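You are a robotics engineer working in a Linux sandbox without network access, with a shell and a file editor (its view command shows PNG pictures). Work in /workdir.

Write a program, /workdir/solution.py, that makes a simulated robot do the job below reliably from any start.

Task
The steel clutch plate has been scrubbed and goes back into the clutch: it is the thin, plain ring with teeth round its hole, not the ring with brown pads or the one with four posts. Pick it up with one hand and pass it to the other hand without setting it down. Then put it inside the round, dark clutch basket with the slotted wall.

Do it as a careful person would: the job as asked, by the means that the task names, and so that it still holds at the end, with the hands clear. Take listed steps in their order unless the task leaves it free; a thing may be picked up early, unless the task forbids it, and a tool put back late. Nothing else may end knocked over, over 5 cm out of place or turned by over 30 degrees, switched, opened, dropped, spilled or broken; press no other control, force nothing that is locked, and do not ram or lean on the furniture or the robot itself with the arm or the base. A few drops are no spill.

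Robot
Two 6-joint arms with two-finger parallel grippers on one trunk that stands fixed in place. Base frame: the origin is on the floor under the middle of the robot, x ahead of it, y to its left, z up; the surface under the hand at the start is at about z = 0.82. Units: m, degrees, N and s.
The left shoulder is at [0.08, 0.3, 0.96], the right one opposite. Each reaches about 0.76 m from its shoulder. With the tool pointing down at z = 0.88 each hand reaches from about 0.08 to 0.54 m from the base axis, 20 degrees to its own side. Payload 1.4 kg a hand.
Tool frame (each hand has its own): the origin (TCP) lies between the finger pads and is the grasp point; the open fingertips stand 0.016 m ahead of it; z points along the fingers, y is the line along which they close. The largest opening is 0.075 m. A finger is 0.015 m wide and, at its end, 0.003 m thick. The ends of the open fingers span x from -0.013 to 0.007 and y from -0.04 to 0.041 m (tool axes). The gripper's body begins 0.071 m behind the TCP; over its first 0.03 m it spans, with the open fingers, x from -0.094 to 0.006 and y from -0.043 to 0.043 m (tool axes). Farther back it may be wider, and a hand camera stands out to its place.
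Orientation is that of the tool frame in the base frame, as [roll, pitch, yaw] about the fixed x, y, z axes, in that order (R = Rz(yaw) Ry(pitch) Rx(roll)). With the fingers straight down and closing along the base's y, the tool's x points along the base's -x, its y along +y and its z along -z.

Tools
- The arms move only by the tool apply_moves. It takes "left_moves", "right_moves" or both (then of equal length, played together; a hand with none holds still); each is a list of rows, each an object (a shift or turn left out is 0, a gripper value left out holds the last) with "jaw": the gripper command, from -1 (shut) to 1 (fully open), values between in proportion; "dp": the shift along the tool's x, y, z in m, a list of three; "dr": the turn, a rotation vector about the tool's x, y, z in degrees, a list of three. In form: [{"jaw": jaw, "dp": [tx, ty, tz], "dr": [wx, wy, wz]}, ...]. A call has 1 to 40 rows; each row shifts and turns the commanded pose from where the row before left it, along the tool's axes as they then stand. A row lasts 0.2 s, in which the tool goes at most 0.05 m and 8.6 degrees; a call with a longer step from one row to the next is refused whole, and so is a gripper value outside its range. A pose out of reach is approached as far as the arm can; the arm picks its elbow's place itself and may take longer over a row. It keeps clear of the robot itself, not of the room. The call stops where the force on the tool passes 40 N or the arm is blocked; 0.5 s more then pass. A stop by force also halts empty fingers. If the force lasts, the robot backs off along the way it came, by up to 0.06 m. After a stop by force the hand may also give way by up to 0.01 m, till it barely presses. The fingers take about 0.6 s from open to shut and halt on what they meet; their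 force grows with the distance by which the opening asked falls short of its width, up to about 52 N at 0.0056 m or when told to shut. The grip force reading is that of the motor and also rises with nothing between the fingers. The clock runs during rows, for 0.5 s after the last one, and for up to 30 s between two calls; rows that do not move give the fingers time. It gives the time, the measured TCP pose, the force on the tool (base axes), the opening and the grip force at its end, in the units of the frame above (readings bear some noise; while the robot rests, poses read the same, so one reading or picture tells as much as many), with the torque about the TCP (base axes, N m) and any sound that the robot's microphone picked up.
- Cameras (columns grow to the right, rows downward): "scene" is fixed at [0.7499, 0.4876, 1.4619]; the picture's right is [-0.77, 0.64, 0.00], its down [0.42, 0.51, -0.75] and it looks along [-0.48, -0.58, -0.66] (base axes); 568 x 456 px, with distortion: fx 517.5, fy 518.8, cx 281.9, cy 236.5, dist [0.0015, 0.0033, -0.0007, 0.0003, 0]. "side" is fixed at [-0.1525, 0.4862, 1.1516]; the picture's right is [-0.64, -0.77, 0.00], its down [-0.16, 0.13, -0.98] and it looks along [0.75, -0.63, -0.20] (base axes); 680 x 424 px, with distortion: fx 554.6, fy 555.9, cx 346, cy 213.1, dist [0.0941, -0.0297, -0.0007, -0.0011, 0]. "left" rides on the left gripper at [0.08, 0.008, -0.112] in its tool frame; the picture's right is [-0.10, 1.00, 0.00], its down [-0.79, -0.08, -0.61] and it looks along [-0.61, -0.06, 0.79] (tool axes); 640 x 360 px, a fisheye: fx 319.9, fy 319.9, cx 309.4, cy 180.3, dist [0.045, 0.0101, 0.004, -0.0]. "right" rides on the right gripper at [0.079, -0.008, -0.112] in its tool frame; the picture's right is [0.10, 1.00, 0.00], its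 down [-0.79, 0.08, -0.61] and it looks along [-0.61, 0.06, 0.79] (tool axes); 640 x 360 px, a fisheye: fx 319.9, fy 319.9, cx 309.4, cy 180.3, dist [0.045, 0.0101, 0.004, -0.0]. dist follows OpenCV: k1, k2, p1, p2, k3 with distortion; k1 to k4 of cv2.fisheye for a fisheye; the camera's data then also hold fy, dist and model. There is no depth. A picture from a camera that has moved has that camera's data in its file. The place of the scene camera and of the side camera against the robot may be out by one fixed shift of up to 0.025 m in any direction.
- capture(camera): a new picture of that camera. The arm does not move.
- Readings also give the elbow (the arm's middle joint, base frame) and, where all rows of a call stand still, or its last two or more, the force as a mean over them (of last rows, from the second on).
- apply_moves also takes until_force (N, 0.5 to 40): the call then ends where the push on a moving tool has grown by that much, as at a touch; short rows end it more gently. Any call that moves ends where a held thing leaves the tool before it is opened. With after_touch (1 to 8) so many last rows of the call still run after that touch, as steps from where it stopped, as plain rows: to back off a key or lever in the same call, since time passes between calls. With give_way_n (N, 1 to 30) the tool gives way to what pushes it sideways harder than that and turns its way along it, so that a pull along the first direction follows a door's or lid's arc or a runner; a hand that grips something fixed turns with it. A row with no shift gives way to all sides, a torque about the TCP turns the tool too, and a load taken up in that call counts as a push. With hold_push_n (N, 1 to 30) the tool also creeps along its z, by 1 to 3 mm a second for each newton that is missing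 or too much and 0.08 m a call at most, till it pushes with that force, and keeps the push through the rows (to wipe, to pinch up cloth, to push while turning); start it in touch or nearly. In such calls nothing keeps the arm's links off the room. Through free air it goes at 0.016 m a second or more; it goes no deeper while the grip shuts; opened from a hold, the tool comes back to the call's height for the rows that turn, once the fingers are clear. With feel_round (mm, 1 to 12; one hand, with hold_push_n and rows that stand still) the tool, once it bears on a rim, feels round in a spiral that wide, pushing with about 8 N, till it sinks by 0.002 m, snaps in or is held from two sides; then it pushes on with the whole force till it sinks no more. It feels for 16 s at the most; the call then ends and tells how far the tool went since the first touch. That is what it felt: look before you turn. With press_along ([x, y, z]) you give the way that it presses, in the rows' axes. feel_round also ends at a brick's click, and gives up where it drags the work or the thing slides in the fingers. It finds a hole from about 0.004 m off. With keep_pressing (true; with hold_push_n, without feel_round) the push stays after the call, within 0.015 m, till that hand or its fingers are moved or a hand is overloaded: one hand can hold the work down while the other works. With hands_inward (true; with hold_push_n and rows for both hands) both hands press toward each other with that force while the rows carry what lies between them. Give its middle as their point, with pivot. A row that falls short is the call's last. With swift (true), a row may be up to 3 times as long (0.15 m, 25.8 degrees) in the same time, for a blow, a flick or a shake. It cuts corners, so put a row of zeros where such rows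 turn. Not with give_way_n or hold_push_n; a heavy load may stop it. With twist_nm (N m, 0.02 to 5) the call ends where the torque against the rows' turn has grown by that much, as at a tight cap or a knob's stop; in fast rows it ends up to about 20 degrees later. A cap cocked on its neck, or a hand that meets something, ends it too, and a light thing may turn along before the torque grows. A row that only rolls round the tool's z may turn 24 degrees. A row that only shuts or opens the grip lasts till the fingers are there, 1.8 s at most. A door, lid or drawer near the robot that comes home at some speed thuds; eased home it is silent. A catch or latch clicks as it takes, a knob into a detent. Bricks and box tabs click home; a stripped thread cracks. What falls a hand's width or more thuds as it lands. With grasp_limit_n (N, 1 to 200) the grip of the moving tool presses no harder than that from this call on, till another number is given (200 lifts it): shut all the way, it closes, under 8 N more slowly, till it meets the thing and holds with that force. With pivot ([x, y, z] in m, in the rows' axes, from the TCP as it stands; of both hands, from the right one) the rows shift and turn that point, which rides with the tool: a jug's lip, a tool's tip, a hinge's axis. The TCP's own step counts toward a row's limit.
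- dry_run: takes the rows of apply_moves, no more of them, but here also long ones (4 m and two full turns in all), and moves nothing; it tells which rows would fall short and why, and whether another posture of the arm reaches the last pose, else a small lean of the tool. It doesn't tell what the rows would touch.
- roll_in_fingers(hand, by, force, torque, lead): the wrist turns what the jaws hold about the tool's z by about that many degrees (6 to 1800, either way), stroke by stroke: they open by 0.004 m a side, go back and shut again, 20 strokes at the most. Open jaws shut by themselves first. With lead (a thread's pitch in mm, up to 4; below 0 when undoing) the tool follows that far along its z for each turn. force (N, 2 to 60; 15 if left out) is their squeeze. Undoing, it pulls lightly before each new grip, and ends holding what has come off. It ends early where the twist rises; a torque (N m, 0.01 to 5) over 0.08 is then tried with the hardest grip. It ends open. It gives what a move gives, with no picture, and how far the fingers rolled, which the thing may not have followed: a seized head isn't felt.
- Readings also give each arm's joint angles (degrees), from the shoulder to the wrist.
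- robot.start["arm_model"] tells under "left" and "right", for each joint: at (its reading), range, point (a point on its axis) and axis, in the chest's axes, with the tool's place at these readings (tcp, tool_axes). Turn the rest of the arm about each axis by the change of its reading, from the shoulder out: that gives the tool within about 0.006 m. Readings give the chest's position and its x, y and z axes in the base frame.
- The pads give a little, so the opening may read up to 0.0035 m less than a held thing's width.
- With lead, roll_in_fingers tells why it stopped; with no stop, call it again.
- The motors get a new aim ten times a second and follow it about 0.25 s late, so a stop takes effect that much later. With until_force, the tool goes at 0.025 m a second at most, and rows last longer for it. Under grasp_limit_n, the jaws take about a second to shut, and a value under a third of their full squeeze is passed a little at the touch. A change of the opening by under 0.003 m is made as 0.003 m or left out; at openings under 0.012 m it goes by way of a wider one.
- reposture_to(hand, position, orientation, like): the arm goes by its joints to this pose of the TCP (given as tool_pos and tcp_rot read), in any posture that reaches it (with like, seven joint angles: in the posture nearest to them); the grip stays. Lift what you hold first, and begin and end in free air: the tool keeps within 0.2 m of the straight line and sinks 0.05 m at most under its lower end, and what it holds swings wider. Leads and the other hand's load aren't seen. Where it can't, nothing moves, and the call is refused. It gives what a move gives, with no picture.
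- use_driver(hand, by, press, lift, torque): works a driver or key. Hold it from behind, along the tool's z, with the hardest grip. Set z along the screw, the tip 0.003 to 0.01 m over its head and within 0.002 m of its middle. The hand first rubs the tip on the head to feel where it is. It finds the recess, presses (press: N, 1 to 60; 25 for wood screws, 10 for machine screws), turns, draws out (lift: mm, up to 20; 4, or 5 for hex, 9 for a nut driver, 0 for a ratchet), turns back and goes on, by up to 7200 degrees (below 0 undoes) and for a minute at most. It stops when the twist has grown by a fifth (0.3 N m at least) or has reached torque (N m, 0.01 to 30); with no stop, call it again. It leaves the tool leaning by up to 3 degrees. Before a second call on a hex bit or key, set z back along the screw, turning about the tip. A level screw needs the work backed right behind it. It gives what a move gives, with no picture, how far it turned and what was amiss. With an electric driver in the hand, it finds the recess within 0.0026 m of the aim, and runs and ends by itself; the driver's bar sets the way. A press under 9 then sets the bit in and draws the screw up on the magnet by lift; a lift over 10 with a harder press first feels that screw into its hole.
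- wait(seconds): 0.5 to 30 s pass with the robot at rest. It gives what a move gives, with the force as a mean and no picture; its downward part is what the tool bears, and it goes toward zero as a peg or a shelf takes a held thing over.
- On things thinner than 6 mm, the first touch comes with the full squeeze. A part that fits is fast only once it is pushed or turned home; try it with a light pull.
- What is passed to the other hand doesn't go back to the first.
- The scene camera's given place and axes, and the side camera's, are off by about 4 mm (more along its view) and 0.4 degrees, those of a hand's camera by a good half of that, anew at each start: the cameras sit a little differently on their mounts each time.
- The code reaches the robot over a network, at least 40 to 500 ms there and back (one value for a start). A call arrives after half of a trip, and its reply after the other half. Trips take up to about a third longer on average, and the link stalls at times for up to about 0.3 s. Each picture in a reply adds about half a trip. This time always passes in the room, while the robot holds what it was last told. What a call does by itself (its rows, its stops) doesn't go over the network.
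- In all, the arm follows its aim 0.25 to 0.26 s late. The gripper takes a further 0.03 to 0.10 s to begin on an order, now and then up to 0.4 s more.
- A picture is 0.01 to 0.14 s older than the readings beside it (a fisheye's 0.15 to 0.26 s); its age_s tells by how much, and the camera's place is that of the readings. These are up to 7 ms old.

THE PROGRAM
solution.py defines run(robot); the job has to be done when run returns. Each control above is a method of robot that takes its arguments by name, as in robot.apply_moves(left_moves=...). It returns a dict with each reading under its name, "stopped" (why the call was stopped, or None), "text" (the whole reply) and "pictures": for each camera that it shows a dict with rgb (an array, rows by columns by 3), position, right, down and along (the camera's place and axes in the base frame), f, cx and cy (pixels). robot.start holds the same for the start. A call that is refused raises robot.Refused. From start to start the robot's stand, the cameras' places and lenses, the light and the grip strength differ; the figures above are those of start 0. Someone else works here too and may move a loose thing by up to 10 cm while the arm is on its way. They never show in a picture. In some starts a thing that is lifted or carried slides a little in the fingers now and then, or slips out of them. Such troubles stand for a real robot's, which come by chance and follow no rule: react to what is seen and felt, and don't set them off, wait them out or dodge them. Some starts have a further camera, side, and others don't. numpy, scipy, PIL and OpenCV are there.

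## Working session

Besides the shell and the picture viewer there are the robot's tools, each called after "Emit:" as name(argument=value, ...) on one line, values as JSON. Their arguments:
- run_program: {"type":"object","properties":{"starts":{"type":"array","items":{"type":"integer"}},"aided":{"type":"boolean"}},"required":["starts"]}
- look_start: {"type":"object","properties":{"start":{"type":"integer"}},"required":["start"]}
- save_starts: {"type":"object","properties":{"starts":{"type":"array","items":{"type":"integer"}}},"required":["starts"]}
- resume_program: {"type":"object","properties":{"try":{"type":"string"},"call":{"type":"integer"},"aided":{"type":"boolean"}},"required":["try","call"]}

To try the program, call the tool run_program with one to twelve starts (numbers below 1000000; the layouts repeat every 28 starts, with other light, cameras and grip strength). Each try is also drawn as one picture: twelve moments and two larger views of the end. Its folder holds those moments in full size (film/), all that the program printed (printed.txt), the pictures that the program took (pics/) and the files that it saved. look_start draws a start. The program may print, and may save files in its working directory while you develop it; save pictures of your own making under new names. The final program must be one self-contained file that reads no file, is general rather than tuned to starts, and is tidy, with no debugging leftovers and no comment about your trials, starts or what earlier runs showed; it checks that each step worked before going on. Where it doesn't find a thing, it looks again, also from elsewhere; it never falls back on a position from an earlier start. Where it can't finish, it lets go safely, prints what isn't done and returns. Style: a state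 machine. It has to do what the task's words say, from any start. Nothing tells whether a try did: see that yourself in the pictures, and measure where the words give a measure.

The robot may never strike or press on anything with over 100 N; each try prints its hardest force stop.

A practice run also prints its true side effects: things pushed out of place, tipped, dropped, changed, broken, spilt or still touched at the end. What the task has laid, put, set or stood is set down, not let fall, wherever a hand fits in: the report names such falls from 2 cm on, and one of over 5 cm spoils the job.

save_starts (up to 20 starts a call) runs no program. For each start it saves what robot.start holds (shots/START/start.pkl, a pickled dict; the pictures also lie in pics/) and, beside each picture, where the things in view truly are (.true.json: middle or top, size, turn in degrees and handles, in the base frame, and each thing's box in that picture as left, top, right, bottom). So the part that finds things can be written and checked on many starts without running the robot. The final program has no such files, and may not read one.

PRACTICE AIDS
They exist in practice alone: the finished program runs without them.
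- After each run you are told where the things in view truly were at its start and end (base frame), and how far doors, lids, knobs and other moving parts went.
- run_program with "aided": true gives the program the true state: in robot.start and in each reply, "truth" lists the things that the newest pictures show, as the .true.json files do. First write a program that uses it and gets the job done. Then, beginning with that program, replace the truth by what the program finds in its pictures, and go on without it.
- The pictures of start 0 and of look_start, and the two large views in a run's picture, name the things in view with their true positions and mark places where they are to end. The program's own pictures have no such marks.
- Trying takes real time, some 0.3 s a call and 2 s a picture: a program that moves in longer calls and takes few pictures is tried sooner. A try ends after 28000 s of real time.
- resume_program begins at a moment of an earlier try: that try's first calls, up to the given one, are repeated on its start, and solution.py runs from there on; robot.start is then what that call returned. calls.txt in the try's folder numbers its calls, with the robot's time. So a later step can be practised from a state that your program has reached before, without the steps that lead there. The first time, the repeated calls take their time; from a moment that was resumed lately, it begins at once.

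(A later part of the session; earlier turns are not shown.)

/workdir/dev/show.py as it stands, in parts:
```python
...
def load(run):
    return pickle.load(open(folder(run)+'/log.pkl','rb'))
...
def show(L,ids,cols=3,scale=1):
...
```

```bash
cd /workdir; sed -n '/== locate_basket/,/== regroup/p' runs/010_start16/trace.txt | cut -c1-140 | head -34; echo; sed -n '/== lower/,/== verify/p' runs/010_start11/trace.txt | cut -c1-140 | tail -16; python3 - <<'E'
import sys; sys.path.insert(0,'/workdir/dev')
from show import *
L=load('10:16');i=[f[0] for f in L['fits'] if f[2]=='Basket' and f[3] is None and f[0]>2][0]
show(L,[i-1,i],2,1.2)
E
```

```text
== locate_basket
#34 t64.4 r n11 [468. -74. 953.] err [ 0.8  0.3 -1.6] 0.6 F[-5. -2. -1.] w0.0296 g58.1
  v8 Basket [ 533.1 -145.1  820.2] lean 0.9 sup [0.6  0.99] plate-in-basket [-72.3 107.3 124.9] tilt 9.0
== lower
#37 t73.0 r n29 [ 553. -148.  934.] err [-3.9  0.6 -5.7] 1.2 F[6. 2. 0.] w0.0296 g58.0
  v9 Plate [ 525.7 -145.9  906.1] lean 28.4 sup [0.89 0.73] teeth 0.58 clut 0.30 intool [-3.3 36.9 12. ] n [ 0.08  0.01 -1.  ]
  v9 Basket [ 532.7 -146.3  827.8] lean 0.7 sup [0.64 0.42] plate-in-basket [-7.   0.4 78.3] tilt 28.7
#40 t76.5 r n7 [ 556. -146.  939.] err [-0.   0.6  3.4] 0.7 F[-7. -5.  0.] w0.0296 g57.5
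#41 t77.5 r n2 [ 556. -146.  935.] err [-0.1  0.2 -0.3] 0.1 F[-4. -2. -1.] w0.0296 g57.2
  v10 Plate [ 529.3 -146.3  908.5] lean 27.9 sup [0.93 0.73] teeth 0.78 clut 0.21 intool [-1.7 36.  11.2] n [ 0.09  0.01 -1.  ]
  v10 Basket [ 533.6 -133.5  806.4] lean 0.2 sup [0.64 0.21] plate-in-basket [ -4.4 -12.8 102.1] tilt 27.9
#44 t81.6 r n11 [ 558. -138.  891.] err [ 2.  -4.1  6. ] 1.1 F[ 0. -0.  2.] w0.0296 g58.0
#45 t82.8 r n3 [ 559. -137.  888.] err [ 2.8 -3.3  3. ] 1.2 F[4. 1. 2.] w0.0296 g58.4
#46 t84.1 r n3 [ 558. -136.  885.] err [ 1.2 -2.   0.2] 0.4 F[-2. -4.  1.] w0.0296 g57.9
  v11 Plate [ 531.3 -136.2  858.2] lean 28.5 sup [0.89 0.72] teeth 0.69 clut 0.20 intool [-1.6 35.7 11.4] n [ 0.17  0.01 -0.98]
  v11 Basket NONE
Setback: the basket is not where it was.
== regroup
== locate_basket
#51 t96.0 r n32 [466. -63. 946.] err [ 1.2 -0.2  5.2] 1.0 F[-0. -0.  0.] w0.0296 g57.8
  v12 Basket [ 529.3 -137.4  820.4] lean 0.7 sup [0.63 1.  ] plate-in-basket [-72.1 109.2 114.7] tilt 20.6
== lower
#54 t104.6 r n29 [ 550. -137.  938.] err [-1.6 -0.  -3.3] 1.3 F[1. 1. 0.] w0.0296 g57.6
  v13 Plate [ 522.6 -138.7  911.9] lean 27.3 sup [0.96 0.73] teeth 0.82 clut 0.18 intool [-1.5 36.1 11.5] n [ 0.17  0.01 -0.99]
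  v13 Basket [ 532.2 -133.2  805.4] lean 0.7 sup [0.78 0.18] plate-in-basket [ -9.6  -5.5 106.5] tilt 27.4
#57 t108.1 r n7 [ 555. -133.  914.] err [-0.5  0.   2.5] 0.7 F[-2. -1. -1.] w0.0296 g58.0
#58 t109.1 r n2 [ 555. -133.  912.] err [-0.1 -0.2  0.2] 0.2 F[-6. -3.  0.] w0.0296 g57.6
  v14 Plate [ 528.7 -135.   885.4] lean 27.8 sup [0.95 0.73] teeth 0.89 clut 0.19 intool [-1.7 35.9 11.6] n [ 0.17  0.01 -0.99]
  v14 Basket [ 529.3 -140.2  825.5] lean 0.6 sup [0.68 0.52] plate-in-basket [-0.5  5.3 59.9] tilt 27.3
#61 t111.6 r n3 [ 552. -137.  898.] err [ 1.3  0.9 -6.4] 0.9 F[6. 4. 0.] w0.0296 g58.4
#62 t112.8 r n3 [ 552. -139.  907.] err [ 0.8 -0.6  2.4] 0.5 F[9. 5. 0.] w0.0296 g58.1
#63 t114.1 r n2 [ 550. -136.  904.] err [-0.3  1.6 -0.2] 0.4 F[2. 0. 1.] w0.0296 g57.9
  v15 Plate [ 524.7 -139.3  877.9] lean 28.5 sup [0.87 0.73] teeth 0.81 clut 0.23 intool [-1.4 36.  11.3] n [ 0.17  0.02 -0.99]
  v15 Basket [ 528.1 -138.9  827. ] lean 0.3 sup [0.7  0.54] plate-in-basket [-3.4 -0.4 50.9] tilt 28.7

  v13 Plate [484.7 -99.9 861.7] lean 29.0 sup [0.92 0.71] teeth 0.74 clut 0.29 intool [-3.2 34.1  6.9] n [ 0.03  0.03 -1.  ]
  v13 Basket [ 488.7 -100.2  809.3] lean 0.2 sup [0.78 0.55] plate-in-basket [-4.   0.3 52.4] tilt 29.2
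#55 t89.1 r n5 [ 511. -101.  863.] err [-2.2 -2.1 -2.4] 0.5 F[-5. -4. -1.] w0.033 g59.4
#56 t90.1 r n2 [513. -99. 864.] err [ 0.2  0.1 -0.8] 0.1 F[-3. -3. -1.] w0.033 g59.1
  v14 Plate [ 485.3 -100.4  842.2] lean 26.0 sup [0.89 0.72] teeth 0.76 clut 0.13 intool [-3.7 34.4  7.9] n [ 0.02  0.01 -1.  ]
  v14 Basket [ 488.7 -100.8  809.5] lean 0.6 sup [0.78 0.62] plate-in-basket [-3.4  0.5 32.7] tilt 25.9
#59 t92.8 r n5 [514. -99. 858.] err [0.5 1.2 1. ] 0.4 F[-5. -2. -0.] w0.033 g59.1
  v15 Plate [ 485.3 -101.   838.8] lean 23.0 sup [0.86 0.72] teeth 0.78 clut 0.22 intool [-3.6 34.2  7.3] n [ 0.03  0.02 -1.  ]
  v15 Basket [ 488.2 -101.8  809.8] lean 0.2 sup [0.79 0.66] plate-in-basket [-2.9  0.8 29. ] tilt 22.8
#62 t96.2 r n8 [ 515. -100.  848.] err [-0.4  0.3  2.5] 0.1 F[-7. -3. -1.] w0.033 g59.3
  v16 Plate [ 484.1 -102.3  831.6] lean 15.8 sup [0.85 0.72] teeth 0.79 clut 0.21 intool [-3.7 33.9  7.5] n [ 0.03  0.02 -1.  ]
  v16 Basket [ 487.9 -101.6  810.4] lean 0.2 sup [0.82 0.62] plate-in-basket [-3.8 -0.7 21.2] tilt 15.8
== release
#65 t98.9 r n4 [ 516. -100.  847.]  F[-6. -4. -0.] w0.0389 g0.0 JAW
#66 t102.1 r n13 [ 511. -100.  904.] err [ 3.1  1.2 -0.7] 0.4 F[-0. -0. -2.] w0.0389 g0.1
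== verify
```

View /tmp/a.png

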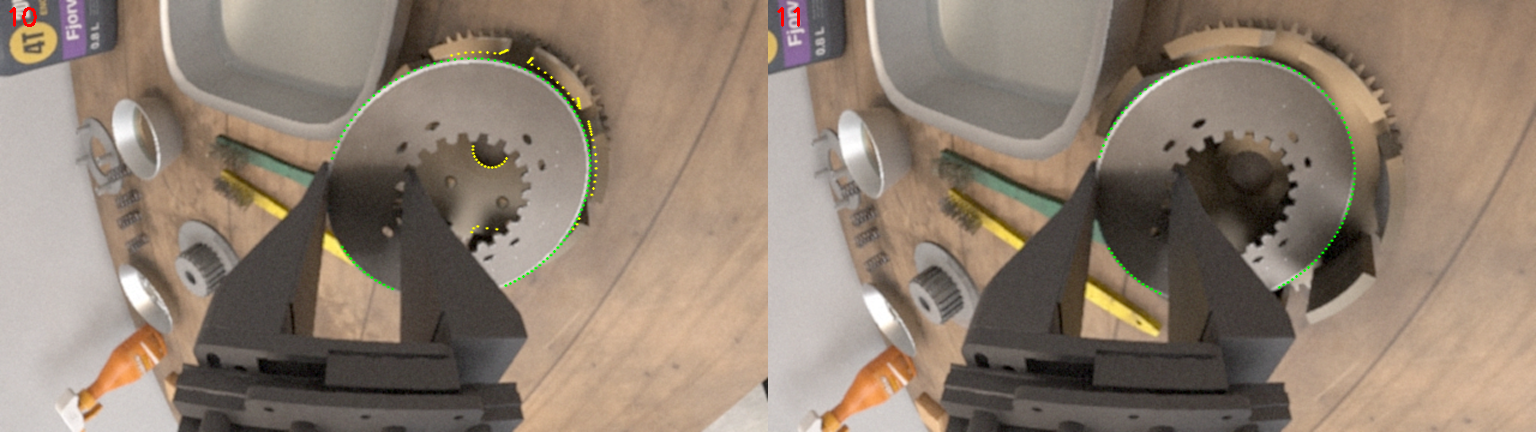

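```bash
cd /workdir; ls; ls dev; wc -l dev/*.py; cat dev/vis.py
```

```text
crop.py
dev
pics
runs
shots
solution.py
start0
summ.py
a1.py
build.py
cam.py
dbg.py
devhook.py
exp_hyst.py
explib.py
job.py
job_v1.py
k2.py
k3.py
k4.py
kin.py
rig.py
rig_v1.py
shapes.py
show.py
t1.py
t2.py
t3.py
t4.py
t5.py
vis.py
    8 dev/a1.py
    9 dev/build.py
   16 dev/cam.py
   22 dev/dbg.py
   89 dev/devhook.py
   14 dev/exp_hyst.py
   83 dev/explib.py
  454 dev/job.py
  201 dev/job_v1.py
   12 dev/k2.py
   21 dev/k3.py
   34 dev/k4.py
   35 dev/kin.py
  274 dev/rig.py
  241 dev/rig_v1.py
  191 dev/shapes.py
   30 dev/show.py
   16 dev/t1.py
   29 dev/t2.py
   15 dev/t3.py
   16 dev/t4.py
    8 dev/t5.py
  252 dev/vis.py
 2070 total
from contextlib import suppress
from itertools import product

import cv2
import numpy as np
from scipy.ndimage import uniform_filter1d
from scipy.spatial.transform import Rotation

# ---------------------------------------------------------------- geometry

UP = np.array([0.0, 0.0, 1.0])


def unit(v):
    v = np.asarray(v, float)
    return v / (np.linalg.norm(v, axis=-1, keepdims=True) + 1e-12)


def turn(axis, degrees):
    return Rotation.from_rotvec(unit(axis) * np.radians(degrees)).as_matrix()


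def rotvec(R):
    return Rotation.from_matrix(R).as_rotvec()


def heading(degrees):
    a = np.radians(degrees)
    return np.stack([np.cos(a), np.sin(a), np.zeros_like(a)], -1)


def axes_from(z, y):
    """The right-handed axes whose z is given and whose y is nearest to y."""
    z = unit(z)
    y = unit(np.asarray(y, float) - z * np.dot(y, z))
    return np.column_stack([np.cross(y, z), y, z])


def angle_between(a, b):
    return np.degrees(np.arccos(np.clip(np.dot(unit(a), unit(b)), -1, 1)))


class Pose:
    def __init__(self, p=(0, 0, 0), R=np.eye(3)):
        self.p = np.array(p, float)
        self.R = np.array(R, float)

    x = property(lambda self: self.R[:, 0])
    y = property(lambda self: self.R[:, 1])
    z = property(lambda self: self.R[:, 2])

    def __matmul__(self, other):
        return Pose(self.p + self.R @ other.p, self.R @ other.R)

    def __call__(self, points):
        return np.asarray(points, float) @ self.R.T + self.p

    def inv(self):
        return Pose(-self.R.T @ self.p, self.R.T)

    def shifted(self, d):
        return Pose(self.p + d, self.R)

    def toward(self, other, share):
        step = Rotation.from_rotvec(rotvec(self.R.T @ other.R) * share).as_matrix()
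        return Pose(self.p + (other.p - self.p) * share, self.R @ step)

    def gap(self, other):
        """Distance (m) and angle (degrees) to another pose."""
        return (np.linalg.norm(other.p - self.p),
                np.degrees(np.linalg.norm(rotvec(self.R.T @ other.R))))


# ---------------------------------------------------------------- pictures

WIDE, NARROW = (4.0, 2.5, 1.5, 1.0, 0.8), (1.2, 1.0, 0.8)


def sample(image, uv):
    flat = np.asarray(uv, np.float32).reshape(-1, uv.shape[-2], 2)
    out = cv2.remap(image, flat, None, cv2.INTER_LINEAR)
    return out.reshape(uv.shape[:-1] + image.shape[2:])


class View:
    """One picture with its camera, prepared for matching edges."""

    def __init__(self, picture):
        self.data = picture
        self.fixed = picture.get("model") != "fisheye"
        self.eye = np.array(picture["position"], float)
        self.axes = np.array([picture[k] for k in ("right", "down", "along")], float)
        level = np.log(picture["rgb"].astype(np.float32) + 20)
        red, green, blue = cv2.split(level)
        colour = cv2.merge([(red + green + blue) / 3, red - green, 0.7 * (green - blue)])
        self.colour = cv2.GaussianBlur(colour, (0, 0), 0.7)
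        self.slope_u = cv2.Sobel(self.colour, cv2.CV_32F, 1, 0) / 8
        self.slope_v = cv2.Sobel(self.colour, cv2.CV_32F, 0, 1) / 8
        steep = np.sqrt((self.slope_u ** 2 + self.slope_v ** 2).sum(2))
        self.grain = max(0.008, float(np.percentile(steep, 35)))
        self.free = np.zeros(steep.shape, np.float32)
        self.free[3:-3, 3:-3] = 1
        self.screen = None

    def project(self, points):
        cam = (points - self.eye) @ self.axes.T
        k = self.data.get("dist", np.zeros(5))
        if self.data.get("model") == "fisheye":
            r = np.hypot(cam[..., 0], cam[..., 1]) + 1e-12
            t = np.minimum(np.arctan2(r, cam[..., 2]), 1.7)
            t2 = t * t
            s = t * (1 + t2 * (k[0] + t2 * (k[1] + t2 * (k[2] + t2 * k[3])))) / r
            u, v = cam[..., 0] * s, cam[..., 1] * s
        else:
            depth = np.maximum(cam[..., 2], 1e-3)
            a, b = cam[..., 0] / depth, cam[..., 1] / depth
            r2 = np.minimum(a * a + b * b, 1.0)
            s = 1 + r2 * (k[0] + r2 * (k[1] + r2 * k[4]))
            u = a * s + 2 * k[2] * a * b + k[3] * (r2 + 2 * a * a)
            v = b * s + 2 * k[3] * a * b + k[2] * (r2 + 2 * b * b)
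        fy = self.data.get("fy", self.data["f"])
        uv = np.stack([u * self.data["f"] + self.data["cx"], v * fy + self.data["cy"]], -1)
        return np.clip(uv, -2000, 3000)

    def hide(self, points, margin=3):
        """Leaves the convex outline of these points out of all matching."""
        outline = cv2.convexHull(np.round(self.project(points)).astype(np.int32))
        cv2.fillConvexPoly(self.free, outline, 0)
        cv2.polylines(self.free, [outline], True, 0, 2 * margin)

    def shows(self, uv):
        return sample(self.free, uv) > 0.99

    def edge_strength(self, uv, normal):
        """How clearly (0 to 1) an edge with this normal passes at uv, and its plain slope."""
        du, dv = sample(self.slope_u, uv), sample(self.slope_v, uv)
        nu, nv = normal[..., :1], normal[..., 1:]
        across = ((du * nu + dv * nv) ** 2).sum(-1)
        along = ((du * nv - dv * nu) ** 2).sum(-1)
        clear = np.maximum(across - 3 * along, 0) / (across + along + (2.5 * self.grain) ** 2)
        return clear * self.shows(uv), across


def ring_kernel(radius, cell, width):
    n = int((radius + 3 * width) / cell) + 1
    y, x = np.mgrid[-n:n + 1, -n:n + 1] * cell
    weight = np.exp(-0.5 * ((np.hypot(x, y) - radius) / width) ** 2)
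    weight /= weight.sum()
    twice = 2 * np.arctan2(y, x)
    return [(weight * f(twice)).astype(np.float32) for f in (np.cos, np.sin)]


def ring_votes(view, plane, half, rings, cell):
    """For each point of a plane, how well edges in the picture circle it."""
    reach = max(radius for radius, _ in rings) + 0.004
    pad = int(reach / cell) + 1
    nx, ny = (int(h / cell) + pad for h in half)
    y, x = np.mgrid[-ny:ny + 1, -nx:nx + 1] * cell
    uv = view.project(plane(np.stack([x, y, np.zeros_like(x)], -1)))
    du, dv = sample(view.slope_u, uv), sample(view.slope_v, uv)
    by_y, by_x = np.gradient(uv.astype(np.float32), axis=(0, 1))
    gx = du * by_x[..., :1] + dv * by_x[..., 1:]
    gy = du * by_y[..., :1] + dv * by_y[..., 1:]
    xx, yy, xy = (gx * gx).sum(-1), (gy * gy).sum(-1), (gx * gy).sum(-1)
    steep = (du * du + dv * dv).sum(-1)
    gain = view.shows(uv) * steep / (steep + (2.5 * view.grain) ** 2) / (xx + yy + 1e-12)
    parts = [(gain * part).astype(np.float32) for part in (xx - yy, 2 * xy)]
    votes = 0
    for radius, weight in rings:
        for part, kernel in zip(parts, ring_kernel(radius, cell, cell)):
            votes = votes + weight * cv2.filter2D(part, -1, kernel)
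    inner = (slice(pad, -pad), slice(pad, -pad))
    return votes[inner], x[inner], y[inner]


def ring_candidates(view, shape, guess, half, heights, count, cell=0.002):
    """The likeliest places of a round shape, within half of a guess and at these heights over it."""
    found = []
    for height in heights:
        votes = 0
        for level, rings in shape.RINGS:
            layer, x, y = ring_votes(view, guess.shifted(guess.z * (height + level)), half, rings, cell)
            votes = votes + layer
        peaks = np.argwhere(votes == cv2.dilate(votes, np.ones((7, 7), np.uint8)))
        for row, col in sorted(peaks, key=lambda rc: -votes[rc[0], rc[1]])[:count]:
            found.append((votes[row, col], guess((x[row, col], y[row, col], height))))
    kept = []
    for _, place in sorted(found, key=lambda item: -item[0]):
        ray = unit(place - view.eye)
        alike = sum(np.linalg.norm(np.cross(ray, other - place)) < 0.008 for other in kept)
        if alike < 2:
            kept.append(place)
    return [Pose(place, guess.R) for place in kept[:count]]


def edge_points(view, shape, pose):
    """The shape's edges that the picture can show: points, pixels and normals in the picture."""
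    points, tangents = shape.edges(pose.inv()(view.eye))
    points, tangents = pose(points), tangents @ pose.R.T
    uv = view.project(points)
    run = unit(view.project(points + 1e-4 * tangents) - uv)
    keep = view.shows(uv)
    if view.screen is not None and shape is not Plate:
        keep &= ~Plate.covers(view.screen, points, view.eye)
    return points[keep], uv[keep], np.stack([run[:, 1], -run[:, 0]], -1)[keep], keep.mean()


def fit_edges(view, shape, pose, lean, widths=WIDE):
    """Draws a pose onto the picture's edges; lean (degrees) is how far its axis may be off."""
    first = pose
    stiffness = np.diag([0.03 ** -2] * 3 + [np.radians(lean) ** -2] * 2 + [0.1 ** -2])
    for width in widths:
        points, uv, normal, _ = edge_points(view, shape, pose)
        if len(points) < 20:
            break
        offsets = np.arange(-3 * width - 1, 3 * width + 1.1, 0.33)
        clear, slope = view.edge_strength(uv[:, None] + offsets[:, None] * normal[:, None], normal[:, None])
        crest = (slope >= np.roll(slope, 1, 1)) & (slope > np.roll(slope, -1, 1))
        crest[:, [0, -1]] = False
        clear = clear * crest * np.sqrt(slope / (slope.max(1, keepdims=True) + 1e-12))
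        moves = list(np.eye(3)) + [np.cross(axis, points - pose.p) for axis in pose.R.T]
        J = np.stack([((view.project(points + 1e-5 * m) - uv) * normal).sum(1) / 1e-5 for m in moves], 1)
        drift = np.r_[pose.p - first.p, pose.R.T @ np.cross(first.z, pose.z)]
        step = np.zeros(6)
        for _ in range(8):
            pull = clear * np.exp(-0.5 * ((offsets - (J @ step)[:, None]) / width) ** 2)
            total = pull.sum(1)
            weight = 0.2 * total / (total + 0.15) / width ** 2
            aim = pull @ offsets / (total + 1e-9)
            step = np.linalg.solve(J.T @ (J * weight[:, None]) + stiffness,
                                   J.T @ (weight * aim) - stiffness @ drift)
        pose = Pose(pose.p + step[:3], pose.R @ Rotation.from_rotvec(step[3:]).as_matrix())
    return pose


def edge_support(view, shape, pose, slack=0.7):
    """The share of the shape's shown edges that the picture bears out, and the share shown."""
    points, uv, normal, shown = edge_points(view, shape, pose)
    if len(points) < 20:
        return 0.0, 0.0
    offsets = np.arange(-slack, slack + 0.1, 0.7)
    clear, _ = view.edge_strength(uv[:, None] + offsets[:, None] * normal[:, None], normal[:, None])
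    return float(clear.max(1).mean()), float(shown)


def circle(radius, level, degrees):
    out = heading(np.asarray(degrees, float))
    return out * radius + UP * level, np.cross(UP, out)


def joined(pieces):
    return tuple(np.concatenate(part) for part in zip(*pieces))
```

```bash
cd /workdir; cat dev/shapes.py
```

```text
from vis import *


# ---------------------------------------------------------------- the things

class Plate:
    """The steel plate: a flat ring with teeth round its hole. Origin in its middle, z its axis."""
    RADIUS, TOOTH_TIP, TOOTH_ROOT, TEETH, THICKNESS = 0.054, 0.0242, 0.0275, 21, 0.002
    WALL_MIDDLE = (RADIUS + TOOTH_TIP) / 2
    RINGS = [(0.0, [(RADIUS, 1.0), (0.026, 0.5)])]
    SPINS = (0,)

    @classmethod
    def edges(cls, eye):
        points, tangents = circle(cls.RADIUS, 0.0, np.arange(0, 360, 2.5))
        facing = ((eye - points)[:, :2] * points[:, :2]).sum(1) > 0
        points[:, 2] = np.sign(eye[2]) * np.where(facing, -0.5, 0.5) * cls.THICKNESS
        return points, tangents

    @classmethod
    def outline(cls, pose):
        return pose(circle(cls.RADIUS, 0.0, np.arange(0, 360, 10))[0])

    @classmethod
    def covers(cls, pose, points, eye):
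        """Which of the points the plate at this pose hides from the eye."""
        points, eye = pose.inv()(points), pose.inv()(eye)
        share = points[:, 2] / (points[:, 2] - eye[2] + 1e-12)
        radius = np.linalg.norm((points + share[:, None] * (eye - points))[:, :2], axis=1)
        return (share > 0) & (radius < cls.RADIUS + 0.0015) & (radius > cls.TOOTH_TIP - 0.0015)

    @classmethod
    def teeth(cls, view, pose):
        """How evenly (0 to 1) the colour round the hole swings at the pitch of the teeth."""
        per_tooth = 8
        degrees = np.arange(cls.TEETH * per_tooth) * 360 / (cls.TEETH * per_tooth)
        uv = view.project(pose(circle((cls.TOOTH_TIP + cls.TOOTH_ROOT) / 2, 0.0, degrees)[0]))
        colour = sample(view.colour, uv)
        swing = colour - uniform_filter1d(colour, per_tooth, axis=0, mode="wrap")
        wave = np.exp(1j * np.radians(degrees) * cls.TEETH)[:, None]
        span = 2 * per_tooth
        tuned = uniform_filter1d(swing * wave, span, axis=0, mode="wrap")
        power = uniform_filter1d((swing ** 2).sum(1), span, mode="wrap")
        shown = uniform_filter1d(view.shows(uv).astype(float), span, mode="wrap") > 0.99
        if shown.mean() < 0.2:
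            return 0.0
        return float(np.abs((2 * (tuned ** 2).sum(1) / (power + view.grain ** 2))[shown].mean()))

    @classmethod
    def clutter(cls, view, pose):
        """The share of the hole that shows edges; the hub has a boss there."""
        points = np.concatenate([circle(r, 0.0, np.arange(0, 360, 12))[0] for r in (0.006, 0.011, 0.016)])
        uv = view.project(pose(points))
        steep = np.hypot(sample(view.slope_u, uv), sample(view.slope_v, uv)).max(1)
        return float(((steep > 4 * view.grain) & view.shows(uv)).mean())


class Basket:
    """The clutch basket: a toothed base with a slotted wall. Origin under its middle, a slot on x."""
    INNER, OUTER, BORE = 0.0567, 0.0624, 0.0112
    FLOOR, BOSS, HEIGHT, SLOTS, SLOT_ANGLE = 0.0055, 0.008, 0.040, 8, 13.5
    RINGS = [(FLOOR, [(BORE, 0.7), (0.064, 0.6)]), (HEIGHT, [(0.060, 1.0)])]
    SPINS = (0, 11, 22, 34)

    @classmethod
    def edges(cls, eye):
        pitch = 360 / cls.SLOTS
        slots = np.arange(cls.SLOTS)[:, None] * pitch
        walls = (slots + np.linspace(cls.SLOT_ANGLE / 2 + 2, pitch - cls.SLOT_ANGLE / 2 - 2, 9)).ravel()
        sides = (slots + np.array([-0.5, 0.5]) * cls.SLOT_ANGLE).ravel()
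        pieces = [circle(cls.INNER, cls.HEIGHT, walls), circle(cls.OUTER, cls.HEIGHT, walls),
                  circle(cls.INNER, cls.FLOOR, walls[::2]), circle(cls.BORE, cls.BOSS, np.arange(0, 360, 12))]
        for level in np.linspace(cls.FLOOR + 0.004, cls.HEIGHT - 0.003, 6):
            for radius in (cls.INNER, cls.OUTER):
                pieces.append((circle(radius, level, sides)[0], np.tile(UP, (len(sides), 1))))
        points, tangents = joined(pieces)
        seen = ~cls.behind_wall(points, eye)
        return points[seen], tangents[seen]

    @classmethod
    def behind_wall(cls, points, eye):
        way = points[:, None] + unit(eye - points)[:, None] * np.arange(0.001, 0.1, 0.0015)[:, None]
        radius = np.hypot(way[..., 0], way[..., 1])
        pitch = 360 / cls.SLOTS
        bearing = np.degrees(np.arctan2(way[..., 1], way[..., 0]))
        from_slot = np.abs((bearing + pitch / 2) % pitch - pitch / 2)
        return ((radius > cls.INNER + 0.0002) & (radius < cls.OUTER - 0.0002)
                & (way[..., 2] < cls.HEIGHT) & (from_slot > cls.SLOT_ANGLE / 2 + 0.2)).any(1)


class Box:
    """The carton under the plate. Origin in the middle of its top, x across its narrow side."""
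    HALF = np.array([0.020, 0.065, 0.055])

    @classmethod
    def edges(cls, eye):
        middle = -UP * cls.HALF[2]
        pieces = []
        for run in range(3):
            a, b = (run + 1) % 3, (run + 2) % 3
            steps = np.arange(-cls.HALF[run] + 0.002, cls.HALF[run] - 0.001, 0.004)
            for side_a, side_b in ((-1, -1), (-1, 1), (1, -1), (1, 1)):
                if side_a * (eye - middle)[a] > cls.HALF[a] or side_b * (eye - middle)[b] > cls.HALF[b]:
                    points = np.zeros((len(steps), 3))
                    points[:, run], points[:, a], points[:, b] = steps, side_a * cls.HALF[a], side_b * cls.HALF[b]
                    pieces.append((points + middle, np.tile(np.eye(3)[run], (len(steps), 1))))
        return joined(pieces)


class Stack:
    """The carton with the plate on it, as one shape with the carton's origin."""

    def __init__(self, box, plate):
        self.plate = box.inv() @ plate

    def edges(self, eye):
        points, tangents = Box.edges(eye)
        seen = ~Plate.covers(self.plate, points, eye)
        ring, run = Plate.edges(self.plate.inv()(eye))
        return joined([(points[seen], tangents[seen]), (self.plate(ring[::2]), run[::2] @ self.plate.R.T)])


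FINGER = np.array([(0.006, -0.001, 0.015), (0.006, 0.003, 0.015), (-0.004, -0.001, 0.015),
                   (0.006, 0.022, -0.052), (0.006, 0.025, -0.065), (0.006, -0.001, -0.065),
                   (-0.075, -0.001, -0.062), (-0.075, 0.025, -0.065)])
RAIL = np.array([(x, y, z) for x in (-0.03, 0.006) for y in (-0.046, 0.046) for z in (-0.060, -0.100)])


def hide_gripper(view, tool, opening, margin=3):
    for side in (-1, 1):
        view.hide(tool((FINGER + (0, opening / 2, 0)) * (1, side, 1)), margin)
    view.hide(tool(RAIL), margin)


# ---------------------------------------------------------------- finding them

def find_plate(view, guess, half, heights, lean, count=4, bare_hole=True):
    """The plate's pose near a guess, or None."""
    fits = [fit_edges(view, Plate, guess, lean, NARROW)]
    fits += [fit_edges(view, Plate, start, lean)
             for start in [guess] + ring_candidates(view, Plate, guess, half, heights, count)]
    best, best_merit = None, 0.65
    for pose in fits:
        support, shown = edge_support(view, Plate, pose)
        merit = support + Plate.teeth(view, pose) - (Plate.clutter(view, pose) if bare_hole else 0.0)
        if shown > 0.4 and support > 0.45 and merit > best_merit:
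            best, best_merit = pose, merit
    return best


def find_basket(view, guess, half, heights, lean, count=3):
    """The basket's pose near a guess, or None."""
    starts = [guess]
    for start in ring_candidates(view, Basket, guess, half, heights, count):
        starts += [start @ Pose(R=turn(UP, spin)) for spin in Basket.SPINS]
    return best_fit(view, Basket, starts, lean, 0.55, 0.5)


def find_box(view, plate, lean):
    """The pose of the carton under the plate, or None."""
    view.screen = plate
    top = plate.shifted(-plate.z * Plate.THICKNESS / 2)
    starts = [top @ Pose(R=turn(UP, spin)) @ Pose((across, along, 0))
              for spin in range(0, 180, 5) for across in (-0.01, 0, 0.01) for along in (-0.015, 0, 0.015)]
    starts.sort(key=lambda pose: -edge_support(view, Box, pose, 4.0)[0])
    return best_fit(view, Box, starts[:8], lean, 0.55, 0.3)


def plate_lies_in(view, basket):
    """Whether the plate's teeth show on the basket's floor."""
    steps = np.arange(-0.004, 0.0041, 0.001)
    level = Basket.FLOOR + Plate.THICKNESS
    return max(Plate.teeth(view, basket @ Pose((x, y, level))) for x in steps for y in steps) > 0.35


def best_fit(view, shape, starts, lean, least_support, least_shown):
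    best = None
    for start in starts:
        pose = fit_edges(view, shape, start, lean)
        support, shown = edge_support(view, shape, pose)
        if support > least_support and shown > least_shown:
            best, least_support = pose, support
    return best


def find_again(view, shape, pose, spread, lean, least_support, least_shown):
    """The pose of a shape that is known to within spread, or None."""
    steps = np.linspace(-spread, spread, 2 * round(spread / 0.006) + 1)
    starts = [pose.shifted((x, y, z)) for x in steps for y in steps for z in steps]
    starts.sort(key=lambda start: -edge_support(view, shape, start, 3.0)[0])
    return best_fit(view, shape, [pose] + starts[:6], lean, least_support, least_shown)
```

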